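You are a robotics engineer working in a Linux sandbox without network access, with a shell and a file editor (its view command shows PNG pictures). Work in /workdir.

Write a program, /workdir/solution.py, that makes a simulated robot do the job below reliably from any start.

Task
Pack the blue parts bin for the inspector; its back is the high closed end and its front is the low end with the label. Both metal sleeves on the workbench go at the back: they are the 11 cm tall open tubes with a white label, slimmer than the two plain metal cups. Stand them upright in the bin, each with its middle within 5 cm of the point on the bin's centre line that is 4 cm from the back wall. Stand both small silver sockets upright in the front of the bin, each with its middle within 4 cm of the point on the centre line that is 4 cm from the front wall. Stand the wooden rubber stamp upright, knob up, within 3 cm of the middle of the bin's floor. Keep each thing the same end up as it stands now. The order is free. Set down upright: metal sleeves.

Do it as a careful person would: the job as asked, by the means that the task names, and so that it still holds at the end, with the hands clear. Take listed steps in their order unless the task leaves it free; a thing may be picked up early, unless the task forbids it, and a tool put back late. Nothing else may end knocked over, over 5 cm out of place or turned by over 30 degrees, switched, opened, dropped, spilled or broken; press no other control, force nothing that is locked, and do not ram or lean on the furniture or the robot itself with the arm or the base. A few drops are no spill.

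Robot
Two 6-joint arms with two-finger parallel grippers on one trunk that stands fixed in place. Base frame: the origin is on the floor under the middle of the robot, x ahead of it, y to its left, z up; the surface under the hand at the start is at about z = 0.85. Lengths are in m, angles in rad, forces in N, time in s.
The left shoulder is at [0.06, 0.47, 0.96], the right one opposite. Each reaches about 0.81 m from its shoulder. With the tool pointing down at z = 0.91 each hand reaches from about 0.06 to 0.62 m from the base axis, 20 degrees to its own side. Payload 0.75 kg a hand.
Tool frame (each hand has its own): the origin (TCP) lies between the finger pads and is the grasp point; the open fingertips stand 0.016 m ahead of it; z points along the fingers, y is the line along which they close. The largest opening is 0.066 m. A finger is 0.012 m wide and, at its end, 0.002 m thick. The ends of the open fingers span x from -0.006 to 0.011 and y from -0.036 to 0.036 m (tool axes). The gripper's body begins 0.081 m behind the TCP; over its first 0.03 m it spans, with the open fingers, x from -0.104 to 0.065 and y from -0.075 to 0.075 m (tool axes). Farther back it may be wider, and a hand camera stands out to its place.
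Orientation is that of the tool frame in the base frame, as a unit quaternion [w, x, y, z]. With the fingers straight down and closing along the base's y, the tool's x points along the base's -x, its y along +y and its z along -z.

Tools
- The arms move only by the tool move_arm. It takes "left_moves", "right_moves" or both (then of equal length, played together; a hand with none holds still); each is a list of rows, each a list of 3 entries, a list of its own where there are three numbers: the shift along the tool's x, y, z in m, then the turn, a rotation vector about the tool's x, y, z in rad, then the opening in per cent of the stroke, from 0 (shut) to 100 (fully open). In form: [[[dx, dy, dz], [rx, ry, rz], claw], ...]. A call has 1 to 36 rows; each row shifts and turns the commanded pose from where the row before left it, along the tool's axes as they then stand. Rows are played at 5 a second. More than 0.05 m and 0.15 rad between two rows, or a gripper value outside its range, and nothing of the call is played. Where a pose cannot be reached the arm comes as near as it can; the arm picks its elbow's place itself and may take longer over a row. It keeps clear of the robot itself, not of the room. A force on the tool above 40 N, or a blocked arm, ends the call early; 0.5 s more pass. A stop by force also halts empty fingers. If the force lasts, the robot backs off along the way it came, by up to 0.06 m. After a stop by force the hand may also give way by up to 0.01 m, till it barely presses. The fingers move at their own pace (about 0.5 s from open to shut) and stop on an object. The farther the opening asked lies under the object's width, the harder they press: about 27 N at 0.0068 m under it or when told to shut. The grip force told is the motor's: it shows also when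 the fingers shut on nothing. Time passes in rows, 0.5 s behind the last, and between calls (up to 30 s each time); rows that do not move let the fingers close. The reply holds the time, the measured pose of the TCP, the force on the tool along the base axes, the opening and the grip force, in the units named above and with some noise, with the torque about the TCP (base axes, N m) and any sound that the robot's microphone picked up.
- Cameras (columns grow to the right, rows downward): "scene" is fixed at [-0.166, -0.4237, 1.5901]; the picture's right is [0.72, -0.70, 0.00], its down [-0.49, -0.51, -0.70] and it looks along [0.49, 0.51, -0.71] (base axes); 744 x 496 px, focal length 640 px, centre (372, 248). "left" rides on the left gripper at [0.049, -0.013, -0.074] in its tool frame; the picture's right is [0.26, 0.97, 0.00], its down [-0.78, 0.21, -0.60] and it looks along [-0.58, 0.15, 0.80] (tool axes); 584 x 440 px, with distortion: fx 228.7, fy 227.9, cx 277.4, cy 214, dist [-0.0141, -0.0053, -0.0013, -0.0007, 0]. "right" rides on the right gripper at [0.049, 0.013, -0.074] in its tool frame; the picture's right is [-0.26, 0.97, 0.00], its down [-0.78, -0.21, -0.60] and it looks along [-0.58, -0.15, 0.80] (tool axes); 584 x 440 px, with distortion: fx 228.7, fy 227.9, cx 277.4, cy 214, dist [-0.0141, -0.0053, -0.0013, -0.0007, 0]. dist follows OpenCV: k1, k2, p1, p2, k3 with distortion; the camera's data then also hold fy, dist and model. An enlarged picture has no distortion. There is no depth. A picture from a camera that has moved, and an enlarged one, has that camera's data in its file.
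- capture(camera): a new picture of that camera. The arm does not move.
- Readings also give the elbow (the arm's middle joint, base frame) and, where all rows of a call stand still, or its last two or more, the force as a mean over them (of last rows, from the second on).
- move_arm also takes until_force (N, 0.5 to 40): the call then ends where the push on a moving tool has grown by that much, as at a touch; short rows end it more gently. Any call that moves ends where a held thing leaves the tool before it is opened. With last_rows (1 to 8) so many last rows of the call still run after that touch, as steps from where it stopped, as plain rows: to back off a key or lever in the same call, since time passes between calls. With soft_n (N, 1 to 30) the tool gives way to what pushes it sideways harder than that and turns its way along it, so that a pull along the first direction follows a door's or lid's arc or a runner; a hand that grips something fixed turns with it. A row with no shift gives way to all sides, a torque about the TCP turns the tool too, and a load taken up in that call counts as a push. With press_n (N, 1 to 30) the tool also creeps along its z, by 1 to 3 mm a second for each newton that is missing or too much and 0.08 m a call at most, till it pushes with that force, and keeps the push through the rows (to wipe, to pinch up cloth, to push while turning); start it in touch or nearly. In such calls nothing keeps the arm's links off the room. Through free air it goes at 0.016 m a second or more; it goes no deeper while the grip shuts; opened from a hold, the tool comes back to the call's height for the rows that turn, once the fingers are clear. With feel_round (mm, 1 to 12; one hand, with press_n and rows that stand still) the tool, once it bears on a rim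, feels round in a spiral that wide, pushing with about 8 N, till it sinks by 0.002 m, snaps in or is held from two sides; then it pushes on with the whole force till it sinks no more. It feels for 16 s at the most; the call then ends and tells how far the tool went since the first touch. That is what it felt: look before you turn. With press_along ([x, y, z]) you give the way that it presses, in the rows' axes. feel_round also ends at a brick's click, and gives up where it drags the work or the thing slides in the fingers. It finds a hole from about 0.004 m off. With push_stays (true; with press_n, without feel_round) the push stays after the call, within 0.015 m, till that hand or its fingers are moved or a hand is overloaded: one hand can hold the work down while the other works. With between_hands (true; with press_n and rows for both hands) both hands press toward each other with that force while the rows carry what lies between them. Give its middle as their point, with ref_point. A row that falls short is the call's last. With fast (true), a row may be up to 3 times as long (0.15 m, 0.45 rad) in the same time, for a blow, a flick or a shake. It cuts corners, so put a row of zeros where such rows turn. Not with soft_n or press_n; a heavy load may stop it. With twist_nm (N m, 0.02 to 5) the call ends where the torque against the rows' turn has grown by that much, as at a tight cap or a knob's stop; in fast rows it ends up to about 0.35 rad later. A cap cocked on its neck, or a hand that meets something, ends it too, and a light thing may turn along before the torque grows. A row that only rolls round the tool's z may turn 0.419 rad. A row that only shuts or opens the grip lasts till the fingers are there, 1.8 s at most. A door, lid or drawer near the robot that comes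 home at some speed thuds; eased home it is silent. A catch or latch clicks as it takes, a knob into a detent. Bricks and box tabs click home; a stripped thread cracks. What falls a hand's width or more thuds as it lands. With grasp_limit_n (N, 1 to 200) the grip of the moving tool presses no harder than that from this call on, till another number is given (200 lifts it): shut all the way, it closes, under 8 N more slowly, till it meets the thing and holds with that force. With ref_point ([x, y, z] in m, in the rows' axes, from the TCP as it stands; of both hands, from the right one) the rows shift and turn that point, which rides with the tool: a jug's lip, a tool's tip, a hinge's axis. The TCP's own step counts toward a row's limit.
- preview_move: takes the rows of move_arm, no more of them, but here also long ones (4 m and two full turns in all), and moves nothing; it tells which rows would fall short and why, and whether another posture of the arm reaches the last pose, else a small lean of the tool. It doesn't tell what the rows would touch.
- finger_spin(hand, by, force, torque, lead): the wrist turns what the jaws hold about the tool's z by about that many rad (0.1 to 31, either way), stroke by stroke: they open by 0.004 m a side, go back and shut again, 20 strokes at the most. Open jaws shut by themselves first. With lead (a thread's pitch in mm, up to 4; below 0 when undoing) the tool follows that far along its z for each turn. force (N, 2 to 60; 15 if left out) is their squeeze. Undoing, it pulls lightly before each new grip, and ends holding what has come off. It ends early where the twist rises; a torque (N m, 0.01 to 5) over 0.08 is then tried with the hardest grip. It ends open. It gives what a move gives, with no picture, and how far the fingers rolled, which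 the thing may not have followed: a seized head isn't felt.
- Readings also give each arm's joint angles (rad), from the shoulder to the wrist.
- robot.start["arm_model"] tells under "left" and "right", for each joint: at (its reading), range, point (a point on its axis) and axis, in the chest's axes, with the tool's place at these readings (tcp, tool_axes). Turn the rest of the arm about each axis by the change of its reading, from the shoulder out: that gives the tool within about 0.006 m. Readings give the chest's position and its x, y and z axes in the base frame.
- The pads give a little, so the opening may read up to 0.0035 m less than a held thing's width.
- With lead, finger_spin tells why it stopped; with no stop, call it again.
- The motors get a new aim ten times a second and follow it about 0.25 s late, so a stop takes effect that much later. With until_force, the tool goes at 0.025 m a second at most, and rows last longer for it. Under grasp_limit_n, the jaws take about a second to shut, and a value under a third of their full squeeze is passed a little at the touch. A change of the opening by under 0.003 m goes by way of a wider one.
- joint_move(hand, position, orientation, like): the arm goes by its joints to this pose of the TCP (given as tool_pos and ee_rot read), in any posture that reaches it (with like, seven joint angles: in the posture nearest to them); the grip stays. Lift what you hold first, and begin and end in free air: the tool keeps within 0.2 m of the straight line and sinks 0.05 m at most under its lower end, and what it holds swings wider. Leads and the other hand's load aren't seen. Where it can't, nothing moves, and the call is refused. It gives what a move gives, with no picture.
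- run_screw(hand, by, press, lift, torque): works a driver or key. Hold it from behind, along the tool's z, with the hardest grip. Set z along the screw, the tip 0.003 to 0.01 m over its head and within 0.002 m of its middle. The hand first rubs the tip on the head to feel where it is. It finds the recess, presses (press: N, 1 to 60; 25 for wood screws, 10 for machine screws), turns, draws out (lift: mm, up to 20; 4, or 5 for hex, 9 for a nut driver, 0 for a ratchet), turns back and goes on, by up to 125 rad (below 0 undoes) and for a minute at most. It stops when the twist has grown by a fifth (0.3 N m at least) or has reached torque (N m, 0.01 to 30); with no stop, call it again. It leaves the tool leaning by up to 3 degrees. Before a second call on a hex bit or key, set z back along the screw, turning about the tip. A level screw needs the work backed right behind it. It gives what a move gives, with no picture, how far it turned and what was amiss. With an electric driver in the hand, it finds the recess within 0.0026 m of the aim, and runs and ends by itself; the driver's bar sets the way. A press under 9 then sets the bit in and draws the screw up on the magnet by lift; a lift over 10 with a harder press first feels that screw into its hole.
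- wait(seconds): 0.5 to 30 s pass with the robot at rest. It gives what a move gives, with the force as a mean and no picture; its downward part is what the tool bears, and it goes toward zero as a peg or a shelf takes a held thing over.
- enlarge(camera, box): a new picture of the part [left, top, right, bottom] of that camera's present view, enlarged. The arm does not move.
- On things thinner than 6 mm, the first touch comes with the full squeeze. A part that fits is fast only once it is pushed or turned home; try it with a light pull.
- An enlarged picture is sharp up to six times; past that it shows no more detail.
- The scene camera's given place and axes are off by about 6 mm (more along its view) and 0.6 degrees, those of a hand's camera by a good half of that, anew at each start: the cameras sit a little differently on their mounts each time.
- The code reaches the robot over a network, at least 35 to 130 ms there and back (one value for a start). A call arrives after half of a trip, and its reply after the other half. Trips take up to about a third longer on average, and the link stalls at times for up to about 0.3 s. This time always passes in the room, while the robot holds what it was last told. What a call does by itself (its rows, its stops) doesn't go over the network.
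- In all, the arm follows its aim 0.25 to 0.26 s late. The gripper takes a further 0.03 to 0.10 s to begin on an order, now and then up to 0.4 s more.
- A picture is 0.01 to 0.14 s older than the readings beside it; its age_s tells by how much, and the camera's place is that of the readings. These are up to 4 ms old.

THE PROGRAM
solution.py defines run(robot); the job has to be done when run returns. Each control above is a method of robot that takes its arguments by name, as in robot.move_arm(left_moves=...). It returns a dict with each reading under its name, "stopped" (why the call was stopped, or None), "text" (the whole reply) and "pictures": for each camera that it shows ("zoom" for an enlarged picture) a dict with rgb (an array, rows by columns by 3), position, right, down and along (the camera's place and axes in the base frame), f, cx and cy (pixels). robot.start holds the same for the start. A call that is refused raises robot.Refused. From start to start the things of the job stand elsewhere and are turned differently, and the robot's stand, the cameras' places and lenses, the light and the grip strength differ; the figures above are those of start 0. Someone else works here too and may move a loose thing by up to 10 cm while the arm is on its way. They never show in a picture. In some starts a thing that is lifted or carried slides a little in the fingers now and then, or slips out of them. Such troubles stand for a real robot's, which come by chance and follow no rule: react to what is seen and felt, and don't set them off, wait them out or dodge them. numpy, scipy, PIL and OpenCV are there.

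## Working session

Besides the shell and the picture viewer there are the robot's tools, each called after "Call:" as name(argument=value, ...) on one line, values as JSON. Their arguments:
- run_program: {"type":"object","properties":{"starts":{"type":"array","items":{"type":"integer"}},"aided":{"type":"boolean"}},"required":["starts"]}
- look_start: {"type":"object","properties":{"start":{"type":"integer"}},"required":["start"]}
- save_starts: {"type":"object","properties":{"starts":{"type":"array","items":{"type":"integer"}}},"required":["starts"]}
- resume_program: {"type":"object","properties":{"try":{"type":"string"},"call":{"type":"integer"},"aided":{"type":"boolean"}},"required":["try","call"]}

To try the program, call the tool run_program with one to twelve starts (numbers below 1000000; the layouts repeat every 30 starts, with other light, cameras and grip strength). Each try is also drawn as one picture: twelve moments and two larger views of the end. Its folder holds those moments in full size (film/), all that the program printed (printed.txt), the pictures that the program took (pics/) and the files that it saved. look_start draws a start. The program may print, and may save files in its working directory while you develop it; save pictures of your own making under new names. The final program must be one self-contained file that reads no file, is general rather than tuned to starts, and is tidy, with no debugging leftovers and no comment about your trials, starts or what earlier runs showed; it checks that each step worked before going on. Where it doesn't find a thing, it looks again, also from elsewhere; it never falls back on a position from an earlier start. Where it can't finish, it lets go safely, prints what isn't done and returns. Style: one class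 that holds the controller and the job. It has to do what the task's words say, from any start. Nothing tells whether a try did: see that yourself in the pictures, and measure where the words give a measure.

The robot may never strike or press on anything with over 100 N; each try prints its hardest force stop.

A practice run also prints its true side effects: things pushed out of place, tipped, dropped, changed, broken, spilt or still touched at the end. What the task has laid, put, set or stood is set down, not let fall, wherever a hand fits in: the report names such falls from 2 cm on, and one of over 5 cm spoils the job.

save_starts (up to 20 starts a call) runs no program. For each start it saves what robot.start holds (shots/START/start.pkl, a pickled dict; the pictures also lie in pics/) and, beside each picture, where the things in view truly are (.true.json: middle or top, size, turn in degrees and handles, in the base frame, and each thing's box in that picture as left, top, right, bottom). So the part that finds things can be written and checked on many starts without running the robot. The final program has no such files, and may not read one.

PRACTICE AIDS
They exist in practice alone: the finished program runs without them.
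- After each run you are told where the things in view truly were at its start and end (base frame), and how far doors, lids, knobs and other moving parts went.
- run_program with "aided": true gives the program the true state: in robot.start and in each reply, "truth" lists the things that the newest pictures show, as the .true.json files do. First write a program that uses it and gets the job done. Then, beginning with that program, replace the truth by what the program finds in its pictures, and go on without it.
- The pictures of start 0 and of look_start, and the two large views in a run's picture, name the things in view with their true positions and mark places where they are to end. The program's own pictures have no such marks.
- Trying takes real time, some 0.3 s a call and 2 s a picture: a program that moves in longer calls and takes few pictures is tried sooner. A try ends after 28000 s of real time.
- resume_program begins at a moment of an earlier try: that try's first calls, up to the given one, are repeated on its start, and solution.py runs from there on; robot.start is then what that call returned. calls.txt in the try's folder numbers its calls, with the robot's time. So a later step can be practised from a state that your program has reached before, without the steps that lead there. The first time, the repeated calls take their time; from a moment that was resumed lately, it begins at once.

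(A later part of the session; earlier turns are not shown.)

```bash
cd /workdir && cat src/d_things.py
```

```text
    # -------------------------------------------------------------- finding things

    @staticmethod
    def edge_field(view):
        """Per pixel, the doubled direction of the edge there, times how clear it is."""
        if view.edges is None:
            image = cv2.GaussianBlur(np.sqrt(view.rgb + 20), None, 0.8)
            dx, dy = cv2.Sobel(image, -1, 1, 0) / 8, cv2.Sobel(image, -1, 0, 1) / 8
            xx, yy, xy = [cv2.GaussianBlur(term.mean(2), None, 0.7)
                          for term in (dx * dx, dy * dy, dx * dy)]
            strength = xx + yy + 0.08 ** 2
            free = cv2.erode(view.free, np.ones((5, 5)), borderValue=0)
            view.edges = np.dstack([free * (yy - xx) / strength, free * -2 * xy / strength, free])
        return view.edges

    @staticmethod
    def outline(kind, eyes):
        """Short pieces of a thing's outline as each eye sees it: middles and extents."""
        radius, height = SIZE[kind]
        angles = np.linspace(0, 2 * np.pi, 20, endpoint=False)[:, None]
        eyes, up = eyes[:, None], np.array([0, 0, 1.0])

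        def circle(z, r, first, second):
            return (z * up + r * (np.cos(angles) * first + np.sin(angles) * second),
                    r * angles[1] * (np.cos(angles) * second - np.sin(angles) * first))

        if kind == "stamp":
            sight = unit(eyes - KNOB_HEIGHT * up)
            level = unit(np.cross(sight, up + 0.001))
            pieces = [circle(KNOB_HEIGHT, radius, level, np.cross(sight, level))]
            halves = np.diag(STAMP_BASE) * [1, 1, 0.5]
            for axis, first, second in product(range(3), (-1, 1), (-1, 1)):
                faces = np.array([first * halves[axis - 1], second * halves[axis - 2]])
                middle = halves[2] + faces.sum(0)
                on_outline = ((eyes - middle) @ faces.T).prod(-1, keepdims=True) < 0
                parts = np.linspace(-1, 1, 9 - 2 * axis)[1::2, None]
                pieces.append((middle + parts * halves[axis],
                               on_outline * 1.2 * halves[axis] / len(parts)))
        else:
            pieces = []
            for z, outward in ((0, -1), (height, 1)):
                points, extents = circle(z, radius - 0.0008, *np.eye(3)[:2])
                near = ((eyes - points) * points)[..., :2].sum(-1, keepdims=True) > 0
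                end_on = outward * (eyes[..., 2:] - z) > 0
                pieces.append((points, extents * np.where(end_on, 1, 0.4 * near)))
            distance = np.linalg.norm(eyes[..., :2], axis=-1, keepdims=True)
            toward, part = unit(eyes * [1, 1, 0]), np.minimum(radius / distance, 1)
            for side in (-1, 1):
                foot = radius * (part * toward + side * np.sqrt(1 - part ** 2) * np.cross(up, toward))
                pieces.append((foot + np.linspace(0, height * up, 11)[1::2],
                               0.6 * height / 5 * up * (part < 1)))
        pieces = [np.broadcast_arrays(points, extents, eyes)[:2] for points, extents in pieces]
        return [np.concatenate(column, 1) for column in zip(*pieces)]

    def hidden(self, view, kind, points):
        """Whether the bin or another thing hides these points on a thing of this kind."""
        to_bin = np.linalg.inv(self.bin_pose)
        eye = (to_bin @ view.pose)[:3, 3]
        rays = carry_points(to_bin, points) - eye
        hidden = np.zeros(len(points), bool)
        for axis, side in product((0, 1), (-1, 1)):
            part = (side * BIN_TOP[axis] - eye[axis]) / (rays[:, axis] + 1e-9)
            hit = eye + part[:, None] * rays
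            wall = BIN_FRONT_HEIGHT if (axis, side) == (0, -1) else BIN_HEIGHT
            hidden |= (part > 0) & (part < 1) & (abs(hit[:, 1 - axis]) < BIN_TOP[1 - axis]) & (hit[:, 2] < wall)
        rays = points - view.pose[:3, 3]
        ranges = np.linalg.norm(rays, axis=1, keepdims=True)
        for thing in self.things:
            if thing.found:
                radius, height = SIZE[thing.kind]
                balls = (thing.pose[:3, 3] - view.pose[:3, 3]
                         + np.outer(np.linspace(0.15, 0.85, 4) * height, thing.pose[:3, 2]))
                along = rays @ balls.T / ranges
                behind = ((along < ranges) & ((balls ** 2).sum(1) - along ** 2 < radius ** 2)).any(1)
                if thing.kind == kind:
                    off_axis = carry_points(np.linalg.inv(thing.pose), points)[:, :2]
                    behind &= np.linalg.norm(off_axis, axis=1) > 1.5 * radius
                hidden |= behind
        return hidden

    def colours_at(self, view, points):
        """What a view shows at these points; black where they lie outside it."""
        pixels = self.project(view, points).round().astype(int)
        inside = np.clip(pixels, 0, np.subtract(view.free.shape[::-1], 1))
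        return view.rgb[inside[:, 1], inside[:, 0]] * (inside == pixels).all(1, keepdims=True)

    def likeness(self, views, kind, poses):
        """For each pose, how well the views show such a thing there: 0 is not at all, 1 fully."""
        total, weight = np.zeros(len(poses)), np.zeros(len(poses))
        heads = poses[:, :3, 3] + poses[:, :3, 2] * 0.8 * SIZE[kind][1]
        colours = np.array([self.colours_at(view, heads) for view in views])
        fitting = is_wood(colours) if kind == "stamp" else np.ones(colours.shape[:2], bool)
        for view, colour, fits in zip(views, colours, fitting):
            shown = np.flatnonzero(colour.any(1) & fitting.any(0))
            shown = shown[~self.hidden(view, kind, heads[shown])]
            for batch in np.array_split(shown, len(shown) // 4000 + 1) if len(shown) else ():
                local = np.linalg.inv(view.pose) @ poses[batch]
                eyes = -(local[:, None, :3, 3] @ local[:, :3, :3])[:, 0]
                points, extents = self.outline(kind, eyes)
                points, extents = carry_points(local, points), extents @ local[:, :3, :3].mT
                depth = np.maximum(points[..., 2:], 0.01)
                flat = points[..., :2] / depth
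                dx, dy = np.moveaxis((extents[..., :2] - flat * extents[..., 2:]) / depth * view.focal, -1, 0)
                length = np.hypot(dx, dy) + 1e-9
                edge = sample(self.edge_field(view), flat * view.focal + view.centre)
                fit = (((dx * dx - dy * dy) * edge[..., 0] + 2 * dx * dy * edge[..., 1]) / length).sum(1)
                total[batch] += fit * fits[batch]
                weight[batch] += (length * edge[..., 2]).sum(1)
        return total / (weight + 800 * SIZE[kind][0] * np.sqrt(len(views)))

    def refine(self, views, kind, pose, axes, steps):
        """The likeliest pose nearby and its likeness.

        `steps` are the first shifts and turns to try along and about the frame `axes`.
        """
        trials = np.array(list(product(*[(0, -step, step) if step else (0,) for step in steps])))
        for size in np.repeat(0.5 ** np.arange(5), 2):
            poses = axes @ nudge(size * trials) @ np.linalg.inv(axes) @ pose
            likeness = self.likeness(views, kind, poses)
            pose = poses[likeness.argmax()]
        return pose, likeness.max()

    @staticmethod
    def postures(kind, fallen):
        """The ways that a thing can stand, or lie, with its middle over the origin."""
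        radius, height = SIZE[kind]
        if not fallen:
            return turn("z", HEADINGS[:12 if kind == "stamp" else 1])
        flat = turn("x", np.pi / 2) @ shift(z=-height / 2)
        if kind == "stamp":
            propped = shift(z=0.024) @ turn("y", 1.83) @ shift(z=-height / 2)
            return np.concatenate([turn("z", HEADINGS) @ pose
                                   for pose in (shift(z=STAMP_BASE[1]) @ flat, propped)])
        return turn("z", np.arange(0, np.pi, 0.26 if kind == "socket" else 0.13)) @ shift(z=radius) @ flat

    def search(self, views, kind, centre, reach, fallen=False):
        """The likeliest places of such things near a point: likeness and pose, the best first."""
        radius, height = SIZE[kind]
        step = 0.003 if kind == "socket" else 0.006
        x, y = np.meshgrid(*[np.arange(max(low, middle - reach), min(high, middle + reach), step)
                             for (low, high), middle in zip(BENCH_AREA, centre)])
        places = shift(x.ravel(), y.ravel())
        places[:, 2, 3] = self.ground(places)
        postures = self.postures(kind, fallen)
        scores = np.array([self.likeness(views, kind, places @ posture) for posture in postures])
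        sightings = []
        for _ in range(6 if len(places) else 0):
            posture, place = np.unravel_index(scores.argmax(), scores.shape)
            steps = [step / 2, step / 2, 0, 0, 0, 0.08 * (len(postures) > 1)]
            pose, likeness = self.refine(
                views, kind, places[place] @ postures[posture], places[place], steps)
            sightings.append((likeness, pose))
            scores[:, np.linalg.norm((places - places[place])[:, :2, 3], axis=1) < 1.7 * radius] = -1
        return sorted(sightings, key=lambda sighting: -sighting[0])
```

```bash
cd /workdir && cat src/e_plan.py
```

```text
    # -------------------------------------------------------------------- planning

    def hand_points(self, gap):
        """Points all over the gripper, in tool axes."""
        def along(corners, spacing):
            corners = np.asarray(corners)
            counts = np.linalg.norm(np.diff(corners, axis=0), axis=1) // spacing + 1
            return np.concatenate([np.linspace(first, last, int(count), endpoint=False) for
                                   first, last, count in zip(corners, corners[1:], counts)]
                                  + [corners[-1:]])

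        finger = np.concatenate([along(self.finger_outline(gap)[i::4], 0.011) for i in range(4)])
        body = [(x, y, z) for half, profile in BODY for x, z in along(profile, 0.02)
                for y in np.linspace(-half, half, int(half / 0.01) + 2)]
        return np.concatenate([finger, finger * [1, -1, 1], body])

    @staticmethod
    def thing_points(kind):
        """Points all round a thing, in its own axes."""
        radius, height = SIZE[kind]
        return np.array([(radius * np.cos(angle), radius * np.sin(angle), z) for angle, z in
                         product(HEADINGS[::2], np.linspace(0, height, 2 + int(height / 0.04)))])

    def in_bin(self, pose):
        return (abs((np.linalg.inv(self.bin_pose) @ pose)[..., :2, 3]) < BIN_TOP).all(-1)

    def obstacles(self, moved, place):
        """What may be in the way of a thing at a place, as prisms with rounded corners.

        Each is a frame, two half lengths of its core, a radius around that and a height.
        The bin's walls are thickened on the side away from the place.
        """
        length, width = BIN_MOUTH
        if self.in_bin(place):
            prisms = [(shift(length), BIN_LIP, width, 0, BIN_HEIGHT),
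                      (shift(-length - 0.008), 0.009, width, 0, BIN_FRONT_HEIGHT)]
            for side in (-1, 1):
                prisms += [(shift(y=side * (width + 0.009)), length, 0.009, 0, BIN_HEIGHT),
                           (shift(-length - 0.004, side * width), 0.004, BIN_POST, 0, BIN_HEIGHT)]
        else:
            prisms = [(np.eye(4), *BIN_TOP, 0.002, BIN_HEIGHT)]
        prisms = [(self.bin_pose @ shift(z=0.002) @ frame, *size) for frame, *size in prisms]
        for thing in self.things:
            if thing is not moved and thing.found:
                prisms += self.prisms(thing.kind, thing.pose)
        return prisms

    @staticmethod
    def prisms(kind, pose):
        radius, height = SIZE[kind]
        prisms = [(pose, 0, 0, radius + (0 if kind in GOAL else 0.01), height)]
        if kind == "stamp":
            prisms.append((pose, *STAMP_BASE[:2], 0, STAMP_BASE[2]))
        if kind == "housing":
            prisms.append((pose, 0, 0, 0.125, 0.008))
        return prisms

    @staticmethod
    def clearance(prisms, poses, points):
        """For each pose of a set of points, its least distance from the prisms (up to 5 cm)."""
        least = np.full(len(poses), 0.05)
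        if len(poses) == 0:
            return least
        extent = np.linalg.norm(points, axis=1).max() + 0.05
        points = np.c_[points, np.ones(len(points))].T.astype(np.float32)
        for frame, length, width, radius, height in prisms:
            local = (np.linalg.inv(frame @ shift(z=height / 2)) @ poses).astype(np.float32)
            if (abs(local[:, :2, 3]) - (length, width)).max(1).min() > extent + radius:
                continue
            x, y, z = [abs(local[:, i] @ points) - half
                       for i, half in enumerate((length, width, height / 2))]
            x, y, z = np.maximum(x, 0), np.maximum(y, 0), np.maximum(z, 0)
            level = np.maximum(np.sqrt(x * x + y * y) - radius, 0)
            least = np.minimum(least, np.sqrt((level * level + z * z).min(1)))
        return least

    def hand_room(self, poses):
        """The open hand's least distance from the bin and the things, at each pose."""
        return self.clearance(self.obstacles(None, np.eye(4)), poses, self.hand_points(STROKE))

    @staticmethod
    def risk(clearance):
        """The cost of coming this close to something."""
        return np.where(clearance > 0.002, 0.008 / np.maximum(clearance, 0.002), np.inf) ** 2

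    @staticmethod
    def grips(kind):
        """Tool poses in a thing's frame, by heading and style, and each style's own cost."""
        pitch, height, depth, cost = np.array(
            [(pitch, *hold) for hold in HOLDS[kind] for pitch in PITCHES]).T
        return (shift(z=height) @ turn("z", HEADINGS[:, None]) @ TOOL_DOWN @ turn("y", pitch)
                @ shift(-PAD_X, 0, -depth)), cost

    def above(self, hand, place, grip, height):
        """The tool's pose with a thing held that high over a place, leaning if it must."""
        return self.eased(hand, shift(z=height) @ place @ grip, np.linalg.inv(grip)[..., :3, 3])

    def grip_costs(self, hand, thing, place, grips):
        """By heading and style, the cost of taking up or setting down a thing at a place."""
        grips = grips.reshape(-1, 4, 4)
        way = np.array([self.above(hand, place, grips, height) for height in (0, 0.06, 0.11, CARRY)])
        lean = np.arccos(np.clip((way[..., :3, 2] * (place @ grips)[:, :3, 2]).sum(-1), -1, 1))
        slant = np.arccos(np.clip(-way[0, :, 2, 2], -1, 1))
        possible = (self.within_limits(hand, way).all(0) & (lean[0] < 0.07) & (lean[-1] < 0.6)
                    & (slant < 1.0))
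        costs = np.where(possible, 0, np.inf)
        costs += (lean[0] / 0.03) ** 2 + (lean[2] / 0.2) ** 2 + (slant / 0.7) ** 2
        costs += (np.maximum(self.stretch(hand, way[0]) - 0.55, 0) / 0.03) ** 2

        body = self.thing_points(thing.kind)
        prisms, points = self.obstacles(thing, place), self.hand_points(OPEN_GAP[thing.kind])
        heights = way[0, :, 2, :3] @ points.T + way[0, :, 2, 3:] - self.ground(place)
        room = (heights[:, points[:, 2] < -0.01].min(1) - 0.004) * (heights.min(1) > 0.0005)
        for level, poses in enumerate(way[:3]):
            some = possible & (room > 0.002) & ((lean[level] > 0.01) | (level == 0))
            around = self.clearance(prisms, poses[some] @ np.linalg.inv(grips[some]), body)
            if place is thing.pose:
                around += 0.004 if level else 1
            room[some] = np.minimum.reduce(
                [room[some], around, self.clearance(prisms, poses[some], points)])
        return (costs + self.risk(room)).reshape(len(HEADINGS), -1)

    def costs_at(self, thing, places, grips):
        """Grip costs by hand, place, heading and style."""
        return np.array([[self.grip_costs(hand, thing, place, grips) for place in places]
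                         for hand in HANDS])

    def ground(self, place):
        return BENCH + BIN_FLOOR * self.in_bin(place)

    def heading_costs(self, thing, place):
        """The cost of a thing's standing at a place, by how it is turned there."""
        if thing.kind != "stamp":
            return np.zeros(len(HEADINGS))
        prisms = self.obstacles(thing, place)
        for slot in self.slots("sleeve"):
            prisms += self.prisms("sleeve", slot)
        base = np.array(list(product(np.linspace(-1, 1, 7), (-1, 0, 1), (0.2,)))) * STAMP_BASE
        return self.risk(self.clearance(prisms, place @ turn("z", HEADINGS), base))

    def slots(self, kind):
        """Places in the bin for a kind of thing, well within what the job allows."""
        spots = np.array(list(product(*SLOTS[kind])))
        spots = spots[np.hypot(spots[:, 0] - GOAL[kind][0], spots[:, 1]) < GOAL[kind][1] - 0.008]
        return self.bin_pose @ shift(*spots.T, BIN_FLOOR)

    def slot_costs(self, thing, slots, grips):
        """Grip costs at the slots, with what each slot costs a like thing that is to follow."""
        costs = self.costs_at(thing, slots, grips)
        spots = (np.linalg.inv(self.bin_pose) @ slots)[:, :2, 3]
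        centre, allowed = GOAL[thing.kind]
        costs += (np.hypot(spots[:, 0] - centre, spots[:, 1])[:, None, None] / allowed) ** 4
        if any(other.kind == thing.kind and other is not thing and not self.is_packed(other)
               for other in self.things):
            apart = np.linalg.norm((spots[:, None] - spots) / [0.045, 0.027], axis=2) > 1
            later = np.where(apart, np.minimum(costs.min((0, 2, 3)), 50), 50).min(1)
            costs += (later - later.min())[:, None, None]
        return costs

    def rests(self):
        """Places to stand a thing for a while: in the bin, and on the bench among the things."""
        grid = np.array(list(product(np.arange(0.15, 0.6, 0.03), np.arange(-0.48, 0.49, 0.03))))
        bench = [shift(x, y, BENCH) for x, y in grid
                 if cv2.pointPolygonTest(self.work_area, (x, y), True) > -0.005]
        return ([place for place in bench if not self.in_bin(place)]
                + [self.bin_pose @ shift(x, y, BIN_FLOOR)
                   for x, y in product((-0.04, -0.01, 0.02), (-0.02, 0, 0.02))])

    def best_move(self, thing, grips, picks, places, costs):
        """The cheapest way to take a thing to one of these places, given the grips' costs."""
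        best = SimpleNamespace(cost=np.inf)
        turned = np.arange(len(HEADINGS))[:, None] - np.arange(len(HEADINGS))
        for (arm, hand), (number, place) in product(enumerate(HANDS), enumerate(places)):
            total = costs[arm, number, :, None] + picks[arm]
            if total.min() < best.cost:
                rolls = self.joints(hand, np.array([place, thing.pose])[:, None, None] @ grips)[..., 5]
                total += abs(rolls[0, :, None] - rolls[1]) * (0.2 + 2 * abs(grips[0, :, 2, 0]))
                total += self.heading_costs(thing, place)[turned, None]
            if total.min() < best.cost:
                put, taken, style = np.unravel_index(total.argmin(), total.shape)
                best = SimpleNamespace(cost=total.min(), hand=hand, grip=grips[taken, style],
                                       place=place @ turn("z", HEADINGS[put - taken]))
        return best

    def plan(self, thing, held=None):
        """A thing's next move: into its slot, or to a rest from which that is easier.

        With `held`, a move under way, its hand and grip are the only ones to begin with.
        """
        grips, style_costs = self.grips(thing.kind)
        if held:
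            grips = np.concatenate([grips, turn("z", HEADINGS[:, None]) @ held.grip], 1)
            picks = np.full((len(HANDS), *grips.shape[:2]), np.inf)
            picks[HANDS.index(held.hand), 0, -1] = 0
            style_costs = np.r_[style_costs + REGRIP, 1000]
        else:
            picks = self.costs_at(thing, [thing.pose], grips)[:, 0] + style_costs
        slots = self.slots(thing.kind)
        at_slots = self.slot_costs(thing, slots, grips)
        direct = self.best_move(thing, grips, picks, slots, at_slots)
        if direct.cost < picks.min() + (at_slots + style_costs).min() + REGRIP:
            return direct
        rests = self.rests()
        near_edge = [10 * max(0.33 - rest[0, 3], 0) * (not self.in_bin(rest)) for rest in rests]
        at_rests = self.costs_at(thing, rests, grips) + np.reshape(near_edge, (-1, 1, 1))
        once_held = np.minimum(at_slots.min((1, 2), keepdims=True), 1000 if held else np.inf)
        for _ in range(2):
            onward = (at_rests + style_costs + once_held).min((0, 2, 3), keepdims=True)
            by_rests = at_rests + REGRIP + onward
            once_held = np.minimum(once_held, by_rests.min((1, 2), keepdims=True))
        relay = self.best_move(thing, grips, picks, rests, by_rests)
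        return min(direct, relay, key=lambda move: move.cost)

    def is_packed(self, thing):
        place = np.linalg.inv(self.bin_pose) @ thing.pose
        centre, allowed = GOAL[thing.kind]
        return (thing.found and place[2, 2] > 0.99
                and np.hypot(place[0, 3] - centre, place[1, 3]) < allowed - 0.002)
```

```bash
cd /workdir && cat src/f_look.py src/g_job.py src/z_tail.py
```

```text
    # --------------------------------------------------------------- looking around

    def look_from(self, hand, spot, stations):
        """Views of a spot on the bench from those stations at which the empty hand is safe."""
        self.make_ready(hand)
        self.opening[hand] = 100.0
        views = []
        for span, rise, swing, roll in stations:
            pose = self.viewpoint(hand, np.r_[spot[:2], BENCH + 0.04], span, rise, swing,
                                  roll * SIDE[hand])
            if self.within_limits(hand, pose) and self.hand_room(pose[None]) > 0.025:
                self.cruise(hand, pose)
                views.append(self.look(hand))
        return views

    def overview(self, hand):
        """Views of a hand's half of the bench."""
        return [view for (x, y), station in OVERVIEW
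                for view in self.look_from(hand, (x, y * SIDE[hand]), [station])]

    @staticmethod
    def agreement(views):
        """The part of the bin's expected edges that the last fit has found in these views."""
        return sum(view.matched for view in views) / (sum(view.expected for view in views) + 5)

    def survey(self):
        """Look at the bench and the bin from all sides and calibrate on the bin.

        Gives the hand cameras' views, or none if the bin doesn't fit them.
        """
        self.estimate, self.doubt = np.zeros(len(FIRST_DOUBT)), np.diag(FIRST_DOUBT ** 2)
        for hand in HANDS:
            self.park(hand)
        views = [self.look("scene")]
        for hand in HANDS:
            views += self.overview(hand)
            self.estimate[BIN] = self.search_bin(views)
            views += self.look_from(hand, self.estimate[BIN], ROUND_THE_BIN)
            self.calibrate_mount(hand, views)
        self.estimate[BIN] = self.search_bin(views)
        self.calibrate(views, (40, 30, 20, 12, 6, 4, 3, 3))
        fits = [self.agreement([view]) > 0.35 for view in views[1:] if view.expected > 25]
        return views[1:] if len(fits) > 8 and np.mean(fits) > 0.85 else []

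    def take_stock(self, views):
        """List the things and the obstacles, and mark out where things may be set down."""
        for kind, count in COUNT.items():
            sightings = self.search(views, kind, (0, 0), 1)
            for _ in range(count):
                self.things.append(SimpleNamespace(kind=kind, pose=self.bin_pose, found=False,
                                                   failures=0))
                self.accept(views, self.things[-1], sightings)
        corners = np.array(list(product((-1, 1), (-1, 1), (0,)))) * np.r_[np.subtract(BIN_TOP, 0.03), 0]
        spots = [thing.pose[:3, 3] for thing in self.parts if thing.found]
        self.work_area = cv2.convexHull(
            np.float32([*spots, *carry_points(self.bin_pose, corners)])[:, :2].copy())

    @property
    def parts(self):
        """The things that are to be packed."""
        return [thing for thing in self.things if thing.kind in GOAL]

    def accept(self, views, thing, sightings):
        """Take the best convincing sighting that is not that of another thing."""
        for likeness, pose in sightings:
            core = np.outer(np.linspace(0.1, 0.9, 5) * SIZE[thing.kind][1], (0, 0, 1))
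            room = self.clearance(self.obstacles(thing, pose), pose[None], core)
            if likeness < CONVINCING[thing.kind] or room < SIZE[thing.kind][0] / 2:
                continue
            if thing.kind == "sleeve" and self.refine_flat(views, "cup", pose, 0.004)[1] > likeness:
                continue
            thing.pose, thing.found = pose, True
            break
        return thing.found

    def refine_flat(self, views, kind, pose, step):
        """The likeliest pose, and its likeness, of a thing slid a little over its ground."""
        round_on_end = kind != "stamp" and abs(pose[2, 2]) > 0.99
        axes = shift(*(pose @ shift(z=SIZE[kind][1] / 2))[:3, 3])
        return self.refine(views, kind, pose, axes, (step, step, 0, 0, 0, 0 if round_on_end else 0.04))

    def shows(self, view, thing):
        """Whether a view has a thing near and in plain sight."""
        points = carry_points(thing.pose, self.thing_points(thing.kind))
        plain = (sample(view.free, self.project(view, points)[None])[0] > 0.99) & ~self.hidden(
            view, thing.kind, points)
        return plain.mean() > 0.75 and np.linalg.norm(points.mean(0) - view.pose[:3, 3]) < 0.45

    def review(self, views):
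        """Correct the places of the parts in plain sight; one that isn't there counts as lost."""
        for thing in self.parts:
            showing = [view for view in views if thing.found and self.shows(view, thing)]
            if showing:
                pose, likeness = self.refine_flat(showing, thing.kind, thing.pose, 0.0015)
                thing.found = likeness > 0.8 * CONVINCING[thing.kind]
                if thing.found:
                    thing.pose = pose

    def track_bin(self, views):
        """Fit the bin's place anew and take its contents along. False if it doesn't fit."""
        before, estimate, doubt = self.bin_pose, self.estimate, self.doubt
        contents = [thing for thing in self.parts if self.in_bin(thing.pose)]
        for moved in (False, True):
            self.estimate, self.doubt = estimate.copy(), doubt.copy()
            self.doubt[BIN, BIN] += np.diag(FIRST_DOUBT[BIN] * (1 if moved else 0.04)) ** 2
            if moved:
                self.estimate[BIN] = self.search_bin([*views, self.look("scene")])
            self.calibrate(views, (40, 30, 20) * moved + (12, 8, 5, 3))
            if self.agreement(views) > 0.35:
                for thing in contents:
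                    thing.pose = self.bin_pose @ np.linalg.inv(before) @ thing.pose
                return True
        self.estimate, self.doubt = estimate, doubt
        return False

    def find_again(self, thing):
        """Look for a lost part: around its last place with each hand, then all over."""
        spot = thing.pose[:2, 3]
        hands = sorted(HANDS, key=lambda hand: np.linalg.norm(SHOULDER[hand][:2] - spot))
        views = []
        for hand, reach in zip(hands + hands[::-1], (0.17, 0.3, 0, 1)):
            views += self.look_from(hand, spot, ROUND_A_SPOT) if 0 < reach < 1 else self.overview(hand)
            if reach:
                self.review(views)
                if self.accept(views, thing, self.search(views, thing.kind, spot, reach)):
                    return True
        return False

    # --------------------------------------------------------------------- handling

    def holds(self, hand, thing):
        return (self.opening[hand] == 0
                and abs(self.gap(hand) + 0.001 - 2 * SIZE[thing.kind][0]) < 0.005)

    def lower(self, hand, place, grip, heights):
        """Creep down over a place, height by height. False if the hand is stopped or held off."""
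        for height in heights:
            pose = self.above(hand, place, grip, height)
            allowed, sunk = min(0.003 + 0.3 * abs(height), 0.02), 0
            for _ in range(4):
                if not self.creep(hand, shift(z=sunk) @ pose, 0.022 + height / 5):
                    return False
                miss = (self.tool_pose(hand) - pose)[:3, 3]
                aside, sunk = np.linalg.norm(miss[:2]), np.clip(miss[2], -0.004, 0)
                if aside < 0.002 + 0.01 * height and miss[2] < allowed:
                    break
            if aside > 0.006 or miss[2] > allowed + 0.006:
                return False
        return True

    def lift(self, hand, place, grip, top=CARRY):
        """Go back up over a place, slowly at first. True if the hand was not stopped."""
        now = (self.tool_pose(hand) - place @ grip)[2, 3]
        return all(self.creep(hand, self.above(hand, place, grip, height), 0.025 + height / 2)
                   for height in (0.015, 0.04, 0.07, 0.11, CARRY) if now + 0.01 < height <= top)

    def take(self, thing, move):
        """Reach for a thing, watching it and its neighbours, and grip it. True if it is held."""
        hand, grip, planned = move.hand, move.grip, thing.pose
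        known = [other for other in self.parts if other.found]
        self.make_ready(hand)
        self.opening[hand] = 100 * OPEN_GAP[thing.kind] / STROKE
        if not self.cruise(hand, self.above(hand, planned, grip, CARRY)):
            return False
        for heights in ((), (0.135, 0.105), (0.08, 0.058)):
            if not self.lower(hand, thing.pose, grip, heights):
                return False
            self.review([self.look(hand)])
            if (not all(other.found for other in known)
                    or np.linalg.norm((thing.pose - planned)[:3, 3]) > 0.008):
                return False
        if not self.lower(hand, thing.pose, grip, (0.04, 0.022, 0.007, 0)):
            return False
        self.set_gap(hand, 0)
        if not self.holds(hand, thing):
            self.set_gap(hand, OPEN_GAP[thing.kind])
            thing.found = False
            return False
        move.grip = np.linalg.inv(thing.pose) @ self.tool_pose(hand)
        return True

    def look_past(self, thing, move):
        """Measure how a thing now sits in the hand, and give the view with it left out."""
        view, tool = self.look(move.hand), self.tool_pose(move.hand)
        believed, pads = tool @ np.linalg.inv(move.grip), tool @ shift(PAD_X, 0, 0.005)
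        pose, likeness = self.refine_flat([view], thing.kind, believed, 0.001)
        drop, across, swing = np.array(list(product(
            np.arange(-0.008, 0.032, 0.002), np.arange(-2, 3) * 0.002, np.arange(-6, 7) * 0.07))).T
        slides = shift(z=-drop) @ pads @ shift(across) @ turn("y", swing) @ np.linalg.inv(pads) @ believed
        swivel = 0.05 * (thing.kind == "stamp")
        slid, better = self.refine(
            [view], thing.kind, slides[self.likeness([view], thing.kind, slides).argmax()], pads,
            (0.001, 0.001, 0.001, swivel, 0.04, swivel))
        if better > likeness + 0.05:
            pose, likeness = slid, better
        if likeness > CONVINCING[thing.kind]:
            move.grip = np.linalg.inv(pose) @ tool
        thing.pose = tool @ np.linalg.inv(move.grip)
        points = self.outline(thing.kind, (np.linalg.inv(thing.pose) @ view.pose)[None, :3, 3])[0][0]
        hull = cv2.convexHull(self.project(view, carry_points(thing.pose, points)).astype(np.int32))
        cv2.fillConvexPoly(view.free, hull, 0)
        cv2.polylines(view.free, [hull], True, 0, 9)
        view.edges = None
        return view

    def put(self, thing, move):
        """Carry a held thing over its place, look, and set it down. True if it stands there."""
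        hand = move.hand
        for _ in range(3):
            top = self.above(hand, move.place, move.grip, CARRY)
            if not self.cruise(hand, top, speed=0.15) or not self.holds(hand, thing):
                return False
            view = self.look_past(thing, move)
            if self.in_bin(move.place):
                self.track_bin([view])
            self.review([view])
            update = self.plan(thing, move)
            if update.cost == np.inf:
                return False
            move.place = update.place
            change = step_between(top, self.above(hand, move.place, move.grip, CARRY))
            if np.linalg.norm(change[:3]) < 0.025 and np.linalg.norm(change[3:]) < 0.2:
                break
        else:
            self.cruise(hand, self.above(hand, move.place, move.grip, CARRY), speed=0.15)
        heights = (0.148, 0.13, 0.1, 0.065, 0.035)
        if not self.lower(hand, move.place, move.grip, heights) or not self.holds(hand, thing):
            return False
        self.look_past(thing, move)
        lead = self.lead[hand]
        landed = self.lower(hand, move.place, move.grip, (0.02, 0.009, 0.002, -0.002))
        self.relax(hand, lead)
        if not landed and self.holds(hand, thing):
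            self.look_past(thing, move)
            landed = np.linalg.norm((thing.pose - move.place)[:3, 3]) < 0.007
        return landed and self.holds(hand, thing)

    def transfer(self, thing, move):
        """Carry out one planned move of a thing. True if it was set down."""
        hand = move.hand
        if not self.take(thing, move):
            self.lift(hand, thing.pose, move.grip)
            return False
        origin, thing.found = thing.pose, False
        self.lift(hand, origin, move.grip)
        for _ in range(3):
            if not self.holds(hand, thing):
                thing.pose = self.tool_pose(hand) @ np.linalg.inv(move.grip)
                self.rise(hand)
                return False
            if self.put(thing, move):
                break
            self.lift(hand, move.place, move.grip)
        else:
            raise RuntimeError("cannot put")
        self.set_gap(hand, OPEN_GAP[thing.kind])
        thing.pose, thing.found = move.place, True
        self.lift(hand, move.place, move.grip, 0.07)
        self.review([self.look(hand)])
        self.lift(hand, move.place, move.grip)
        return True

    # ---------------------------------------------------------------------- the job

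    def inspect(self):
        """Look into the bin with both hands and check what stands in it."""
        views = [view for hand in HANDS
                 for view in self.look_from(hand, self.estimate[BIN], ROUND_A_SPOT[1:])]
        self.track_bin(views)
        self.review(views)

    def step(self):
        """Find or move the next part that needs it. False if there is nothing more to try."""
        order = sorted(self.parts, key=lambda thing: (
            thing.found, list(GOAL).index(thing.kind), -thing.pose[1, 3]))
        for thing in order:
            if self.is_packed(thing) or thing.failures >= 8:
                continue
            if not thing.found:
                thing.failures += 0 if self.find_again(thing) else 4
                return True
            move = self.plan(thing)
            if move.cost < np.inf:
                thing.failures += 1
                self.transfer(thing, move)
                return True
        return False

    def pack(self):
        views = self.survey() or self.survey()
        if not views:
            return
        self.take_stock(views)
        while True:
            while self.step():
                pass
            self.inspect()
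            if not self.step():
                return

    def run(self):
        self.pack()
        for hand in HANDS:
            self.park(hand)
        left = [thing.kind for thing in self.parts if not self.is_packed(thing)]
        if not self.things:
            print("Not done: the bin was not found, nothing is packed.")
        elif left:
            print(f"Not done: not standing in its place in the bin: {', '.join(left)}.")
        else:
            print("The bin is packed.")


def run(robot):
    BinPacker(robot).run()
```

```bash
cd /workdir && for f in harness rec off p1 slide; do echo "#### $f"; cat dev/$f.py; done; cat solution.py; ls runs
```

```text
#### harness
"""dev only: runs the program with tracing; the program itself never sees the truth"""
import os,sys,pickle,time,traceback,shutil; os.environ['OMP_NUM_THREADS']='1'; os.environ['OPENBLAS_NUM_THREADS']='1'
from main import *
import main
from rec import Rec,things
np.set_printoptions(suppress=True,linewidth=220,precision=1)
NAME={'socket':'socket','sleeve':'metal sleeve','stamp':'rubber stamp','cup':'filter bowl','housing':'filter housing'}
def mm(v): return '('+','.join('%.0f'%(1e3*x) for x in v)+')'
class Traced(BinPacker):
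    def at(s): return '[%d t%.0f]'%(s.robot.n,s.readings['time'])
    def say(s,*a): print(s.at(),*a)
    def note(s,*a): s.say('**',*a); s.notes.append(' '.join(map(str,(s.robot.n,)+a)))
    def G(s):
        B=s.robot.truth.get('parts bin')
        return None if not B else s.bin_pose@np.linalg.inv(s.bin_frame(np.r_[B[0]['centre'][:2],np.radians(B[0]['yaw']+90)]))
    def vs(s,kind,pose):
        c=(pose@shift(z=SIZE[kind][1]/2))[:3,3]; o='%s%s'%(kind,mm(c)); G=s.G(); T=s.robot.truth.get(NAME[kind])
        if pose[2,2]<.9995: o+=' tilt%.0f'%np.degrees(np.arccos(max(pose[2,2],-1)))
        if G is not None and T:
            t=min(T,key=lambda t:np.linalg.norm(t['centre']-c)); o+=' err%s T%s'%(mm(c-carry_points(G,np.array([t['centre']]))[0]),t.get('tilt'))
        return o
    def snap(s): pickle.dump({k:v for k,v in s.__dict__.items() if k not in('robot','readings')},open('state_%d.pkl'%s.robot.n,'wb'))
    def survey(s):
        V=super().survey(); s.say('survey',len(V),' '.join('%d'%(100*s.agreement([v])) for v in V if v.expected>25),'bin',mm(s.estimate[BIN]))
        if not V: s.note('survey failed')
        return V
    def accept(s,views,thing,sightings):
        r=super().accept(views,thing,sightings); s.say('accept',r,s.vs(thing.kind,thing.pose),len(views),' '.join('%.2f'%l for l,p in sightings[:5])); return r
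    def review(s,views):
        f=[t for t in s.parts if t.found]; s.L=[]; super().review(views); s.say(' review',' | '.join(s.L)); s.L=None
        for t in f:
            if not t.found: s.note('lost',s.vs(t.kind,t.pose))
    def refine_flat(s,views,kind,pose,step):
        p,l=super().refine_flat(views,kind,pose,step)
        if getattr(s,'L',None) is not None: s.L.append('%.2f %s'%(l,s.vs(kind,p)))
        return p,l
    def track_bin(s,views):
        e=s.estimate[BIN].copy(); r=super().track_bin(views); s.say(' bin',r,'%.2f'%s.agreement(views),[v.expected for v in views],mm(s.estimate[BIN]-e))
        if not r or abs(s.estimate[BIN]-e)[:2].max()>.006: s.note('bin',r,mm(s.estimate[BIN]-e))
        return r
    def plan(s,thing,held=None):
        m=super().plan(thing,held)
        if m.cost==np.inf: s.note('no plan',thing.kind,bool(held)); s.snap()
        else: s.say('replan' if held else 'PLAN',thing.kind,m.hand,'cost %.1f pitch %.0f'%(m.cost,np.degrees(np.arctan2(m.grip[2,0],-m.grip[2,2]))),'to',('bin'+mm((np.linalg.inv(s.bin_pose)@m.place)[:2,3])) if s.in_bin(m.place) else mm(m.place[:2,3]),'up %.0f'%m.place[2,2])
        return m
    def creep(s,hand,pose,*a):
        r=super().creep(hand,pose,*a); s.C=getattr(s,'C',[])+[mm((s.tool_pose(hand)-pose)[:3,3]).replace('-0','0')]; return r
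    def lower(s,hand,place,grip,steps,*a):
        s.C=[]; r=super().lower(hand,place,grip,steps,*a)
        if steps: (s.say if r else s.note)(' lower',r,steps[-1],''.join(s.C if r else s.C[-2:]),s.readings[hand+'_wrist_force'])
        return r
    def lift(s,*a):
        s.C=[]; r=super().lift(*a); s.say(' lift',r,''.join(s.C)); return r
    def set_gap(s,hand,gap,**k):
        f=s.readings[hand+'_wrist_force']; t=s.tool_pose(hand)[:3,3]; T=[x for k_ in GOAL for x in s.robot.truth.get(NAME[k_],[])]; o=''
        if T: x=min(T,key=lambda x:np.linalg.norm(x['centre'][:2]-t[:2])); o='foot %.0f tilt %s'%(1e3*(x['foot_top_z'][0]-BENCH),x['tilt'])
        r=super().set_gap(hand,gap,**k); s.say(' gap %.0f -> %.1f'%(gap*1e3,s.gap(hand)*1e3),f,o); return r
    def look_past(s,thing,move):
        g=move.grip; v=super().look_past(thing,move); d=step_between(np.linalg.inv(g),np.linalg.inv(move.grip)); a=np.degrees(np.linalg.norm(d[3:]))
        (s.note if a>8 or np.linalg.norm(d[:3])>.008 else s.say)(' in hand',mm(d[:3]),'%.0f deg'%a,s.vs(thing.kind,thing.pose)); return v
    def take(s,thing,move):
        r=super().take(thing,move)
        if not r: s.note('take failed',thing.kind)
        return r
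    def put(s,thing,move):
        r=super().put(thing,move)
        if not r: s.note('put failed',thing.kind)
        return r
    def step(s): s.snap(); return super().step()
    def find_again(s,thing):
        r=super().find_again(thing); s.note('find_again',r,s.vs(thing.kind,thing.pose)); return r
def run(robot,resume=None):
    out=sys.stdout; sys.stdout=open('log.txt','w',1); shutil.copy(main.__file__,'main_used.txt'); R=Rec(robot); t0=time.process_time()
    if resume:
        b=Traced.__new__(Traced); b.__dict__.update(pickle.load(open(resume,'rb'))); b.robot=R; b.readings=R.wait(seconds=.5); b.survey=lambda:[0]; b.take_stock=lambda v:0; b.snap=lambda:0
    else: b=Traced(R)
    b.notes=R.notes
    try: b.run()
    except Exception: traceback.print_exc(file=sys.stdout); b.notes.append(traceback.format_exc()[-400:])
    sys.stdout.close(); sys.stdout=out
    print('; '.join(b.notes)[-700:]); print(open('log.txt').readlines()[-1].strip(),'cpu %.0f'%(time.process_time()-t0))
#### rec
"""dev only: records every call; fake robot for kinematic checks"""
import pickle,numpy as np,cv2,time
class Rec:
    def __init__(s,robot): s.r=robot; s.start=robot.start; s.Refused=robot.Refused; s.f=open('calls.pkl','wb'); s.n=0; s.truth={}; s.notes=[]; s.put('start',{},robot.start)
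    def put(s,name,kw,r):
        r=dict(r); r['pictures']={k:{a:b for a,b in p.items() if a!='rgb'} for k,p in r.get('pictures',{}).items()}
        pickle.dump((name,kw,r),s.f); s.f.flush()
    def __getattr__(s,name):
        def f(**kw):
            r=getattr(s.r,name)(**kw); s.n+=1; s.put(name,kw,r); s.last=r; s.truth.update(things(r.get('truth',[])))
            if name in('move_arm','wait'):
                extra=[l for l in r['text'].split('\n') if not l.startswith(('time','left_','right_','chest','left joints','right joints','head pan'))]
                if extra or r['stopped']: print('  !! call',s.n,'t',r['time'],extra); s.notes.append('%d %s'%(s.n,' '.join(extra)[:75]))
            return r
        return f
def load(run,pics=True):
    import glob
    out=[]
    with open(run+'/calls.pkl','rb') as f:
        while True:
            try: out.append(pickle.load(f))
            except EOFError: break
    files=[f for f in sorted(glob.glob(run+'/pics/*.png')) if not f.split('/')[-1].startswith('000')]
    k=0
    for i,(n,kw,r) in enumerate(out):
        for c,p in r['pictures'].items():
            if i==0: p['file']=f'{run}/pics/000_{c}.png'
            else: p['file']=files[k]; k+=1
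            if pics: p['rgb']=cv2.imread(p['file'])[...,::-1].copy()
    return out
def things(tr):
    out={}
    for t in tr:
        if 'centre' in t: out.setdefault(t['name'],[]).append(t)
    return out
#### off
import os; os.environ['OMP_NUM_THREADS']='1'; os.environ['OPENBLAS_NUM_THREADS']='1'
import sys,pickle,time,glob; sys.path.insert(0,'/workdir/dev')
from main import *; from rec import *; from mont import mont
from cam import circ,draw
np.set_printoptions(suppress=True,linewidth=220,precision=1)
def offline(run,upto=None):
    L=load(run); b=BinPacker(SimpleNamespace(start=L[0][2])); V=[]; T={}
    for i,(n,kw,r) in enumerate(L[:upto]):
        if 'time' in r: b.readings=r
        for k,v in things(r.get('truth',[])).items():
            if len(v)>=len(T.get(k,[])): T[k]=v
        if n in('capture','enlarge'):
            v=b.make_view(kw['camera'],list(r['pictures'].values())[0]); v.call=i; v.truth=things(r.get('truth',[])); V.append(v)
    return b,V,T
def bgr(v): return np.ascontiguousarray(v.rgb[...,::-1]).clip(0,255).astype(np.uint8)
def calibrated(run):
    b,V,T=offline(run); b.estimate,b.doubt,sl=pickle.load(open(run+'/cal.pkl','rb'))
    for v,s in zip(V,sl): v.slack=s; v.pose=b.camera_pose(v,b.estimate)@nudge(s)
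    return b,V,T
def show_bin(b,v):
    im=bgr(v); n,p,_=b.bin_outline(v,b.bin_pose); m,f,nr=b.match_bin(v,3)
    for i,q in zip(n,p):
        if i in m:
            k=list(m).index(i); draw(im,np.array([q,q+(f[k]-q)*10]),(0,255,0))
        else: cv2.circle(im,tuple(q.round().astype(int)),1,(0,0,255),-1)
    return im
NAME={'socket':'socket','sleeve':'metal sleeve','stamp':'rubber stamp','cup':'filter bowl','housing':'filter housing'}
def show_thing(b,v,kind,pose,im=None,k=1,col=(0,255,0)):
    if im is None: im=cv2.resize(bgr(v),None,fx=k,fy=k,interpolation=cv2.INTER_CUBIC)
    P,E=b.outline(kind,(np.linalg.inv(pose)@v.pose)[None,:3,3])
    for p,e in zip(P[0],E[0]):
        if e.any(): draw(im,b.project(v,carry_points(pose,np.array([p-e/4,p+e/4]))),col,k)
    return im
#### p1
from off import *
from lay import truth
st=pickle.load(open('shots/0/start.pkl','rb'))
def world(s,seed=None):
    b=BinPacker(SimpleNamespace(start=st)); T=truth(s); B=T['parts bin'][0]; b.estimate[BIN]=[*B['centre'][:2],np.radians(B['yaw']+90)]
    b.things=[SimpleNamespace(found=True,kind=k,pose=shift(*t['centre'][:2],BENCH)@turn('z',np.pi/2)) for k,n in NAME.items() for t in T.get(n,[])]
    pts=[t.pose[:2,3] for t in b.things if t.kind in GOAL]+list(carry_points(b.bin_pose,np.array([[x*(BIN_TOP[0]-.03),y*(BIN_TOP[1]-.03),0] for x in(-1,1) for y in(-1,1)]))[:,:2])
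    b.work_area=cv2.convexHull(np.float32(pts)); return b
def one(s):
    b=world(s); t0=time.time(); o='%2d'%s
    for t in sorted([t for t in b.things if t.kind in GOAL],key=lambda t:(list(GOAL).index(t.kind),-t.pose[1,3])):
        o+=' |'+t.kind[:2]
        for k in range(3):
            m=b.plan(t)
            if m.cost==np.inf: o+=' FAIL'; break
            t.pose=m.place; q=(np.linalg.inv(b.bin_pose)@t.pose if b.in_bin(t.pose) else t.pose)[:2,3]*1e3
            G,c=b.grips(t.kind); hold=abs(G-m.grip).sum((2,3)).min(0).argmin()//len(PITCHES)
            o+=' %s %.0f p%.0f%s'%(m.hand[0].upper(),m.cost,np.degrees(np.arcsin(m.grip[2,0])),'*'*hold)+('' if b.is_packed(t) else '(%.0f,%.0f)'%tuple(q))
            if b.is_packed(t): break
    return o+'  t%.0f'%(time.time()-t0)
if __name__=='__main__':
    from multiprocessing import Pool
    for o in Pool(2).imap(one,[int(a) for a in sys.argv[1:]] or range(30)): print(o)
#### slide
from off import *
# how the held thing sits in the tool from call to call (aided runs)
for run in sorted(g for a in sys.argv[1:] for g in glob.glob('runs/%s*'%a)):
    L=load(run,False); b=BinPacker(SimpleNamespace(start=L[0][2])); held=None; out=[]
    for i,(n,kw,r) in enumerate(L):
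        if n!='move_arm': continue
        h='left' if 'left_moves' in kw else 'right'; b.readings=r; t=b.read_pose(h); T=things(r.get('truth',[]))
        if kw[h+'_moves'][-1][2]>0: held=None; continue
        C=[(k,c) for k in GOAL for c in T.get(NAME[k],[]) if held is None or k==held[0]]
        if not C: continue
        k,c=min(C,key=lambda kc:np.linalg.norm(kc[1]['centre']-t[:3,3])); rel=(c['centre']-t[:3,3])@t[:3,:3]
        if held is None: held=[k,rel]; out.append('%s%d(F%.0f)'%(k[:2],i,r[h+'_finger_force']))
        d=t[:3,:3]@(rel-held[1])
        if np.linalg.norm(d)>.0035 and np.linalg.norm(held[1])<.07: out.append('[%d d=%s tilt%s gap%.0f z%.0f]'%(i,np.round(d*1e3).astype(int),c['tilt'],1e3*b.gap(h),1e3*(c['foot_top_z'][0]-.85))); held[1]=rel
    print(run[5:],' '.join(out))
import sys; sys.path.insert(0,'/workdir/dev')
from harness import run
003_start0
004_start0
004_start5
004_start7
005_start1
005_start22
006_start3
007_start30
007_start33
007_start34
007_start36
007_start37
007_start41
007_start47
007_start48
007_start51
007_start54
007_start56
007_start59
008_start33
008_start34
008_start48
008_start51
009_start34
009_start36
009_start37
009_start47
009_start51
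009_start59
010_start0
010_start1
010_start2
010_start3
011_start0
011_start2
011_start3
012_start0
012_start1
012_start2
012_start3
013_start2
013_start3
013_start4
013_start5
013_start6
013_start7
```

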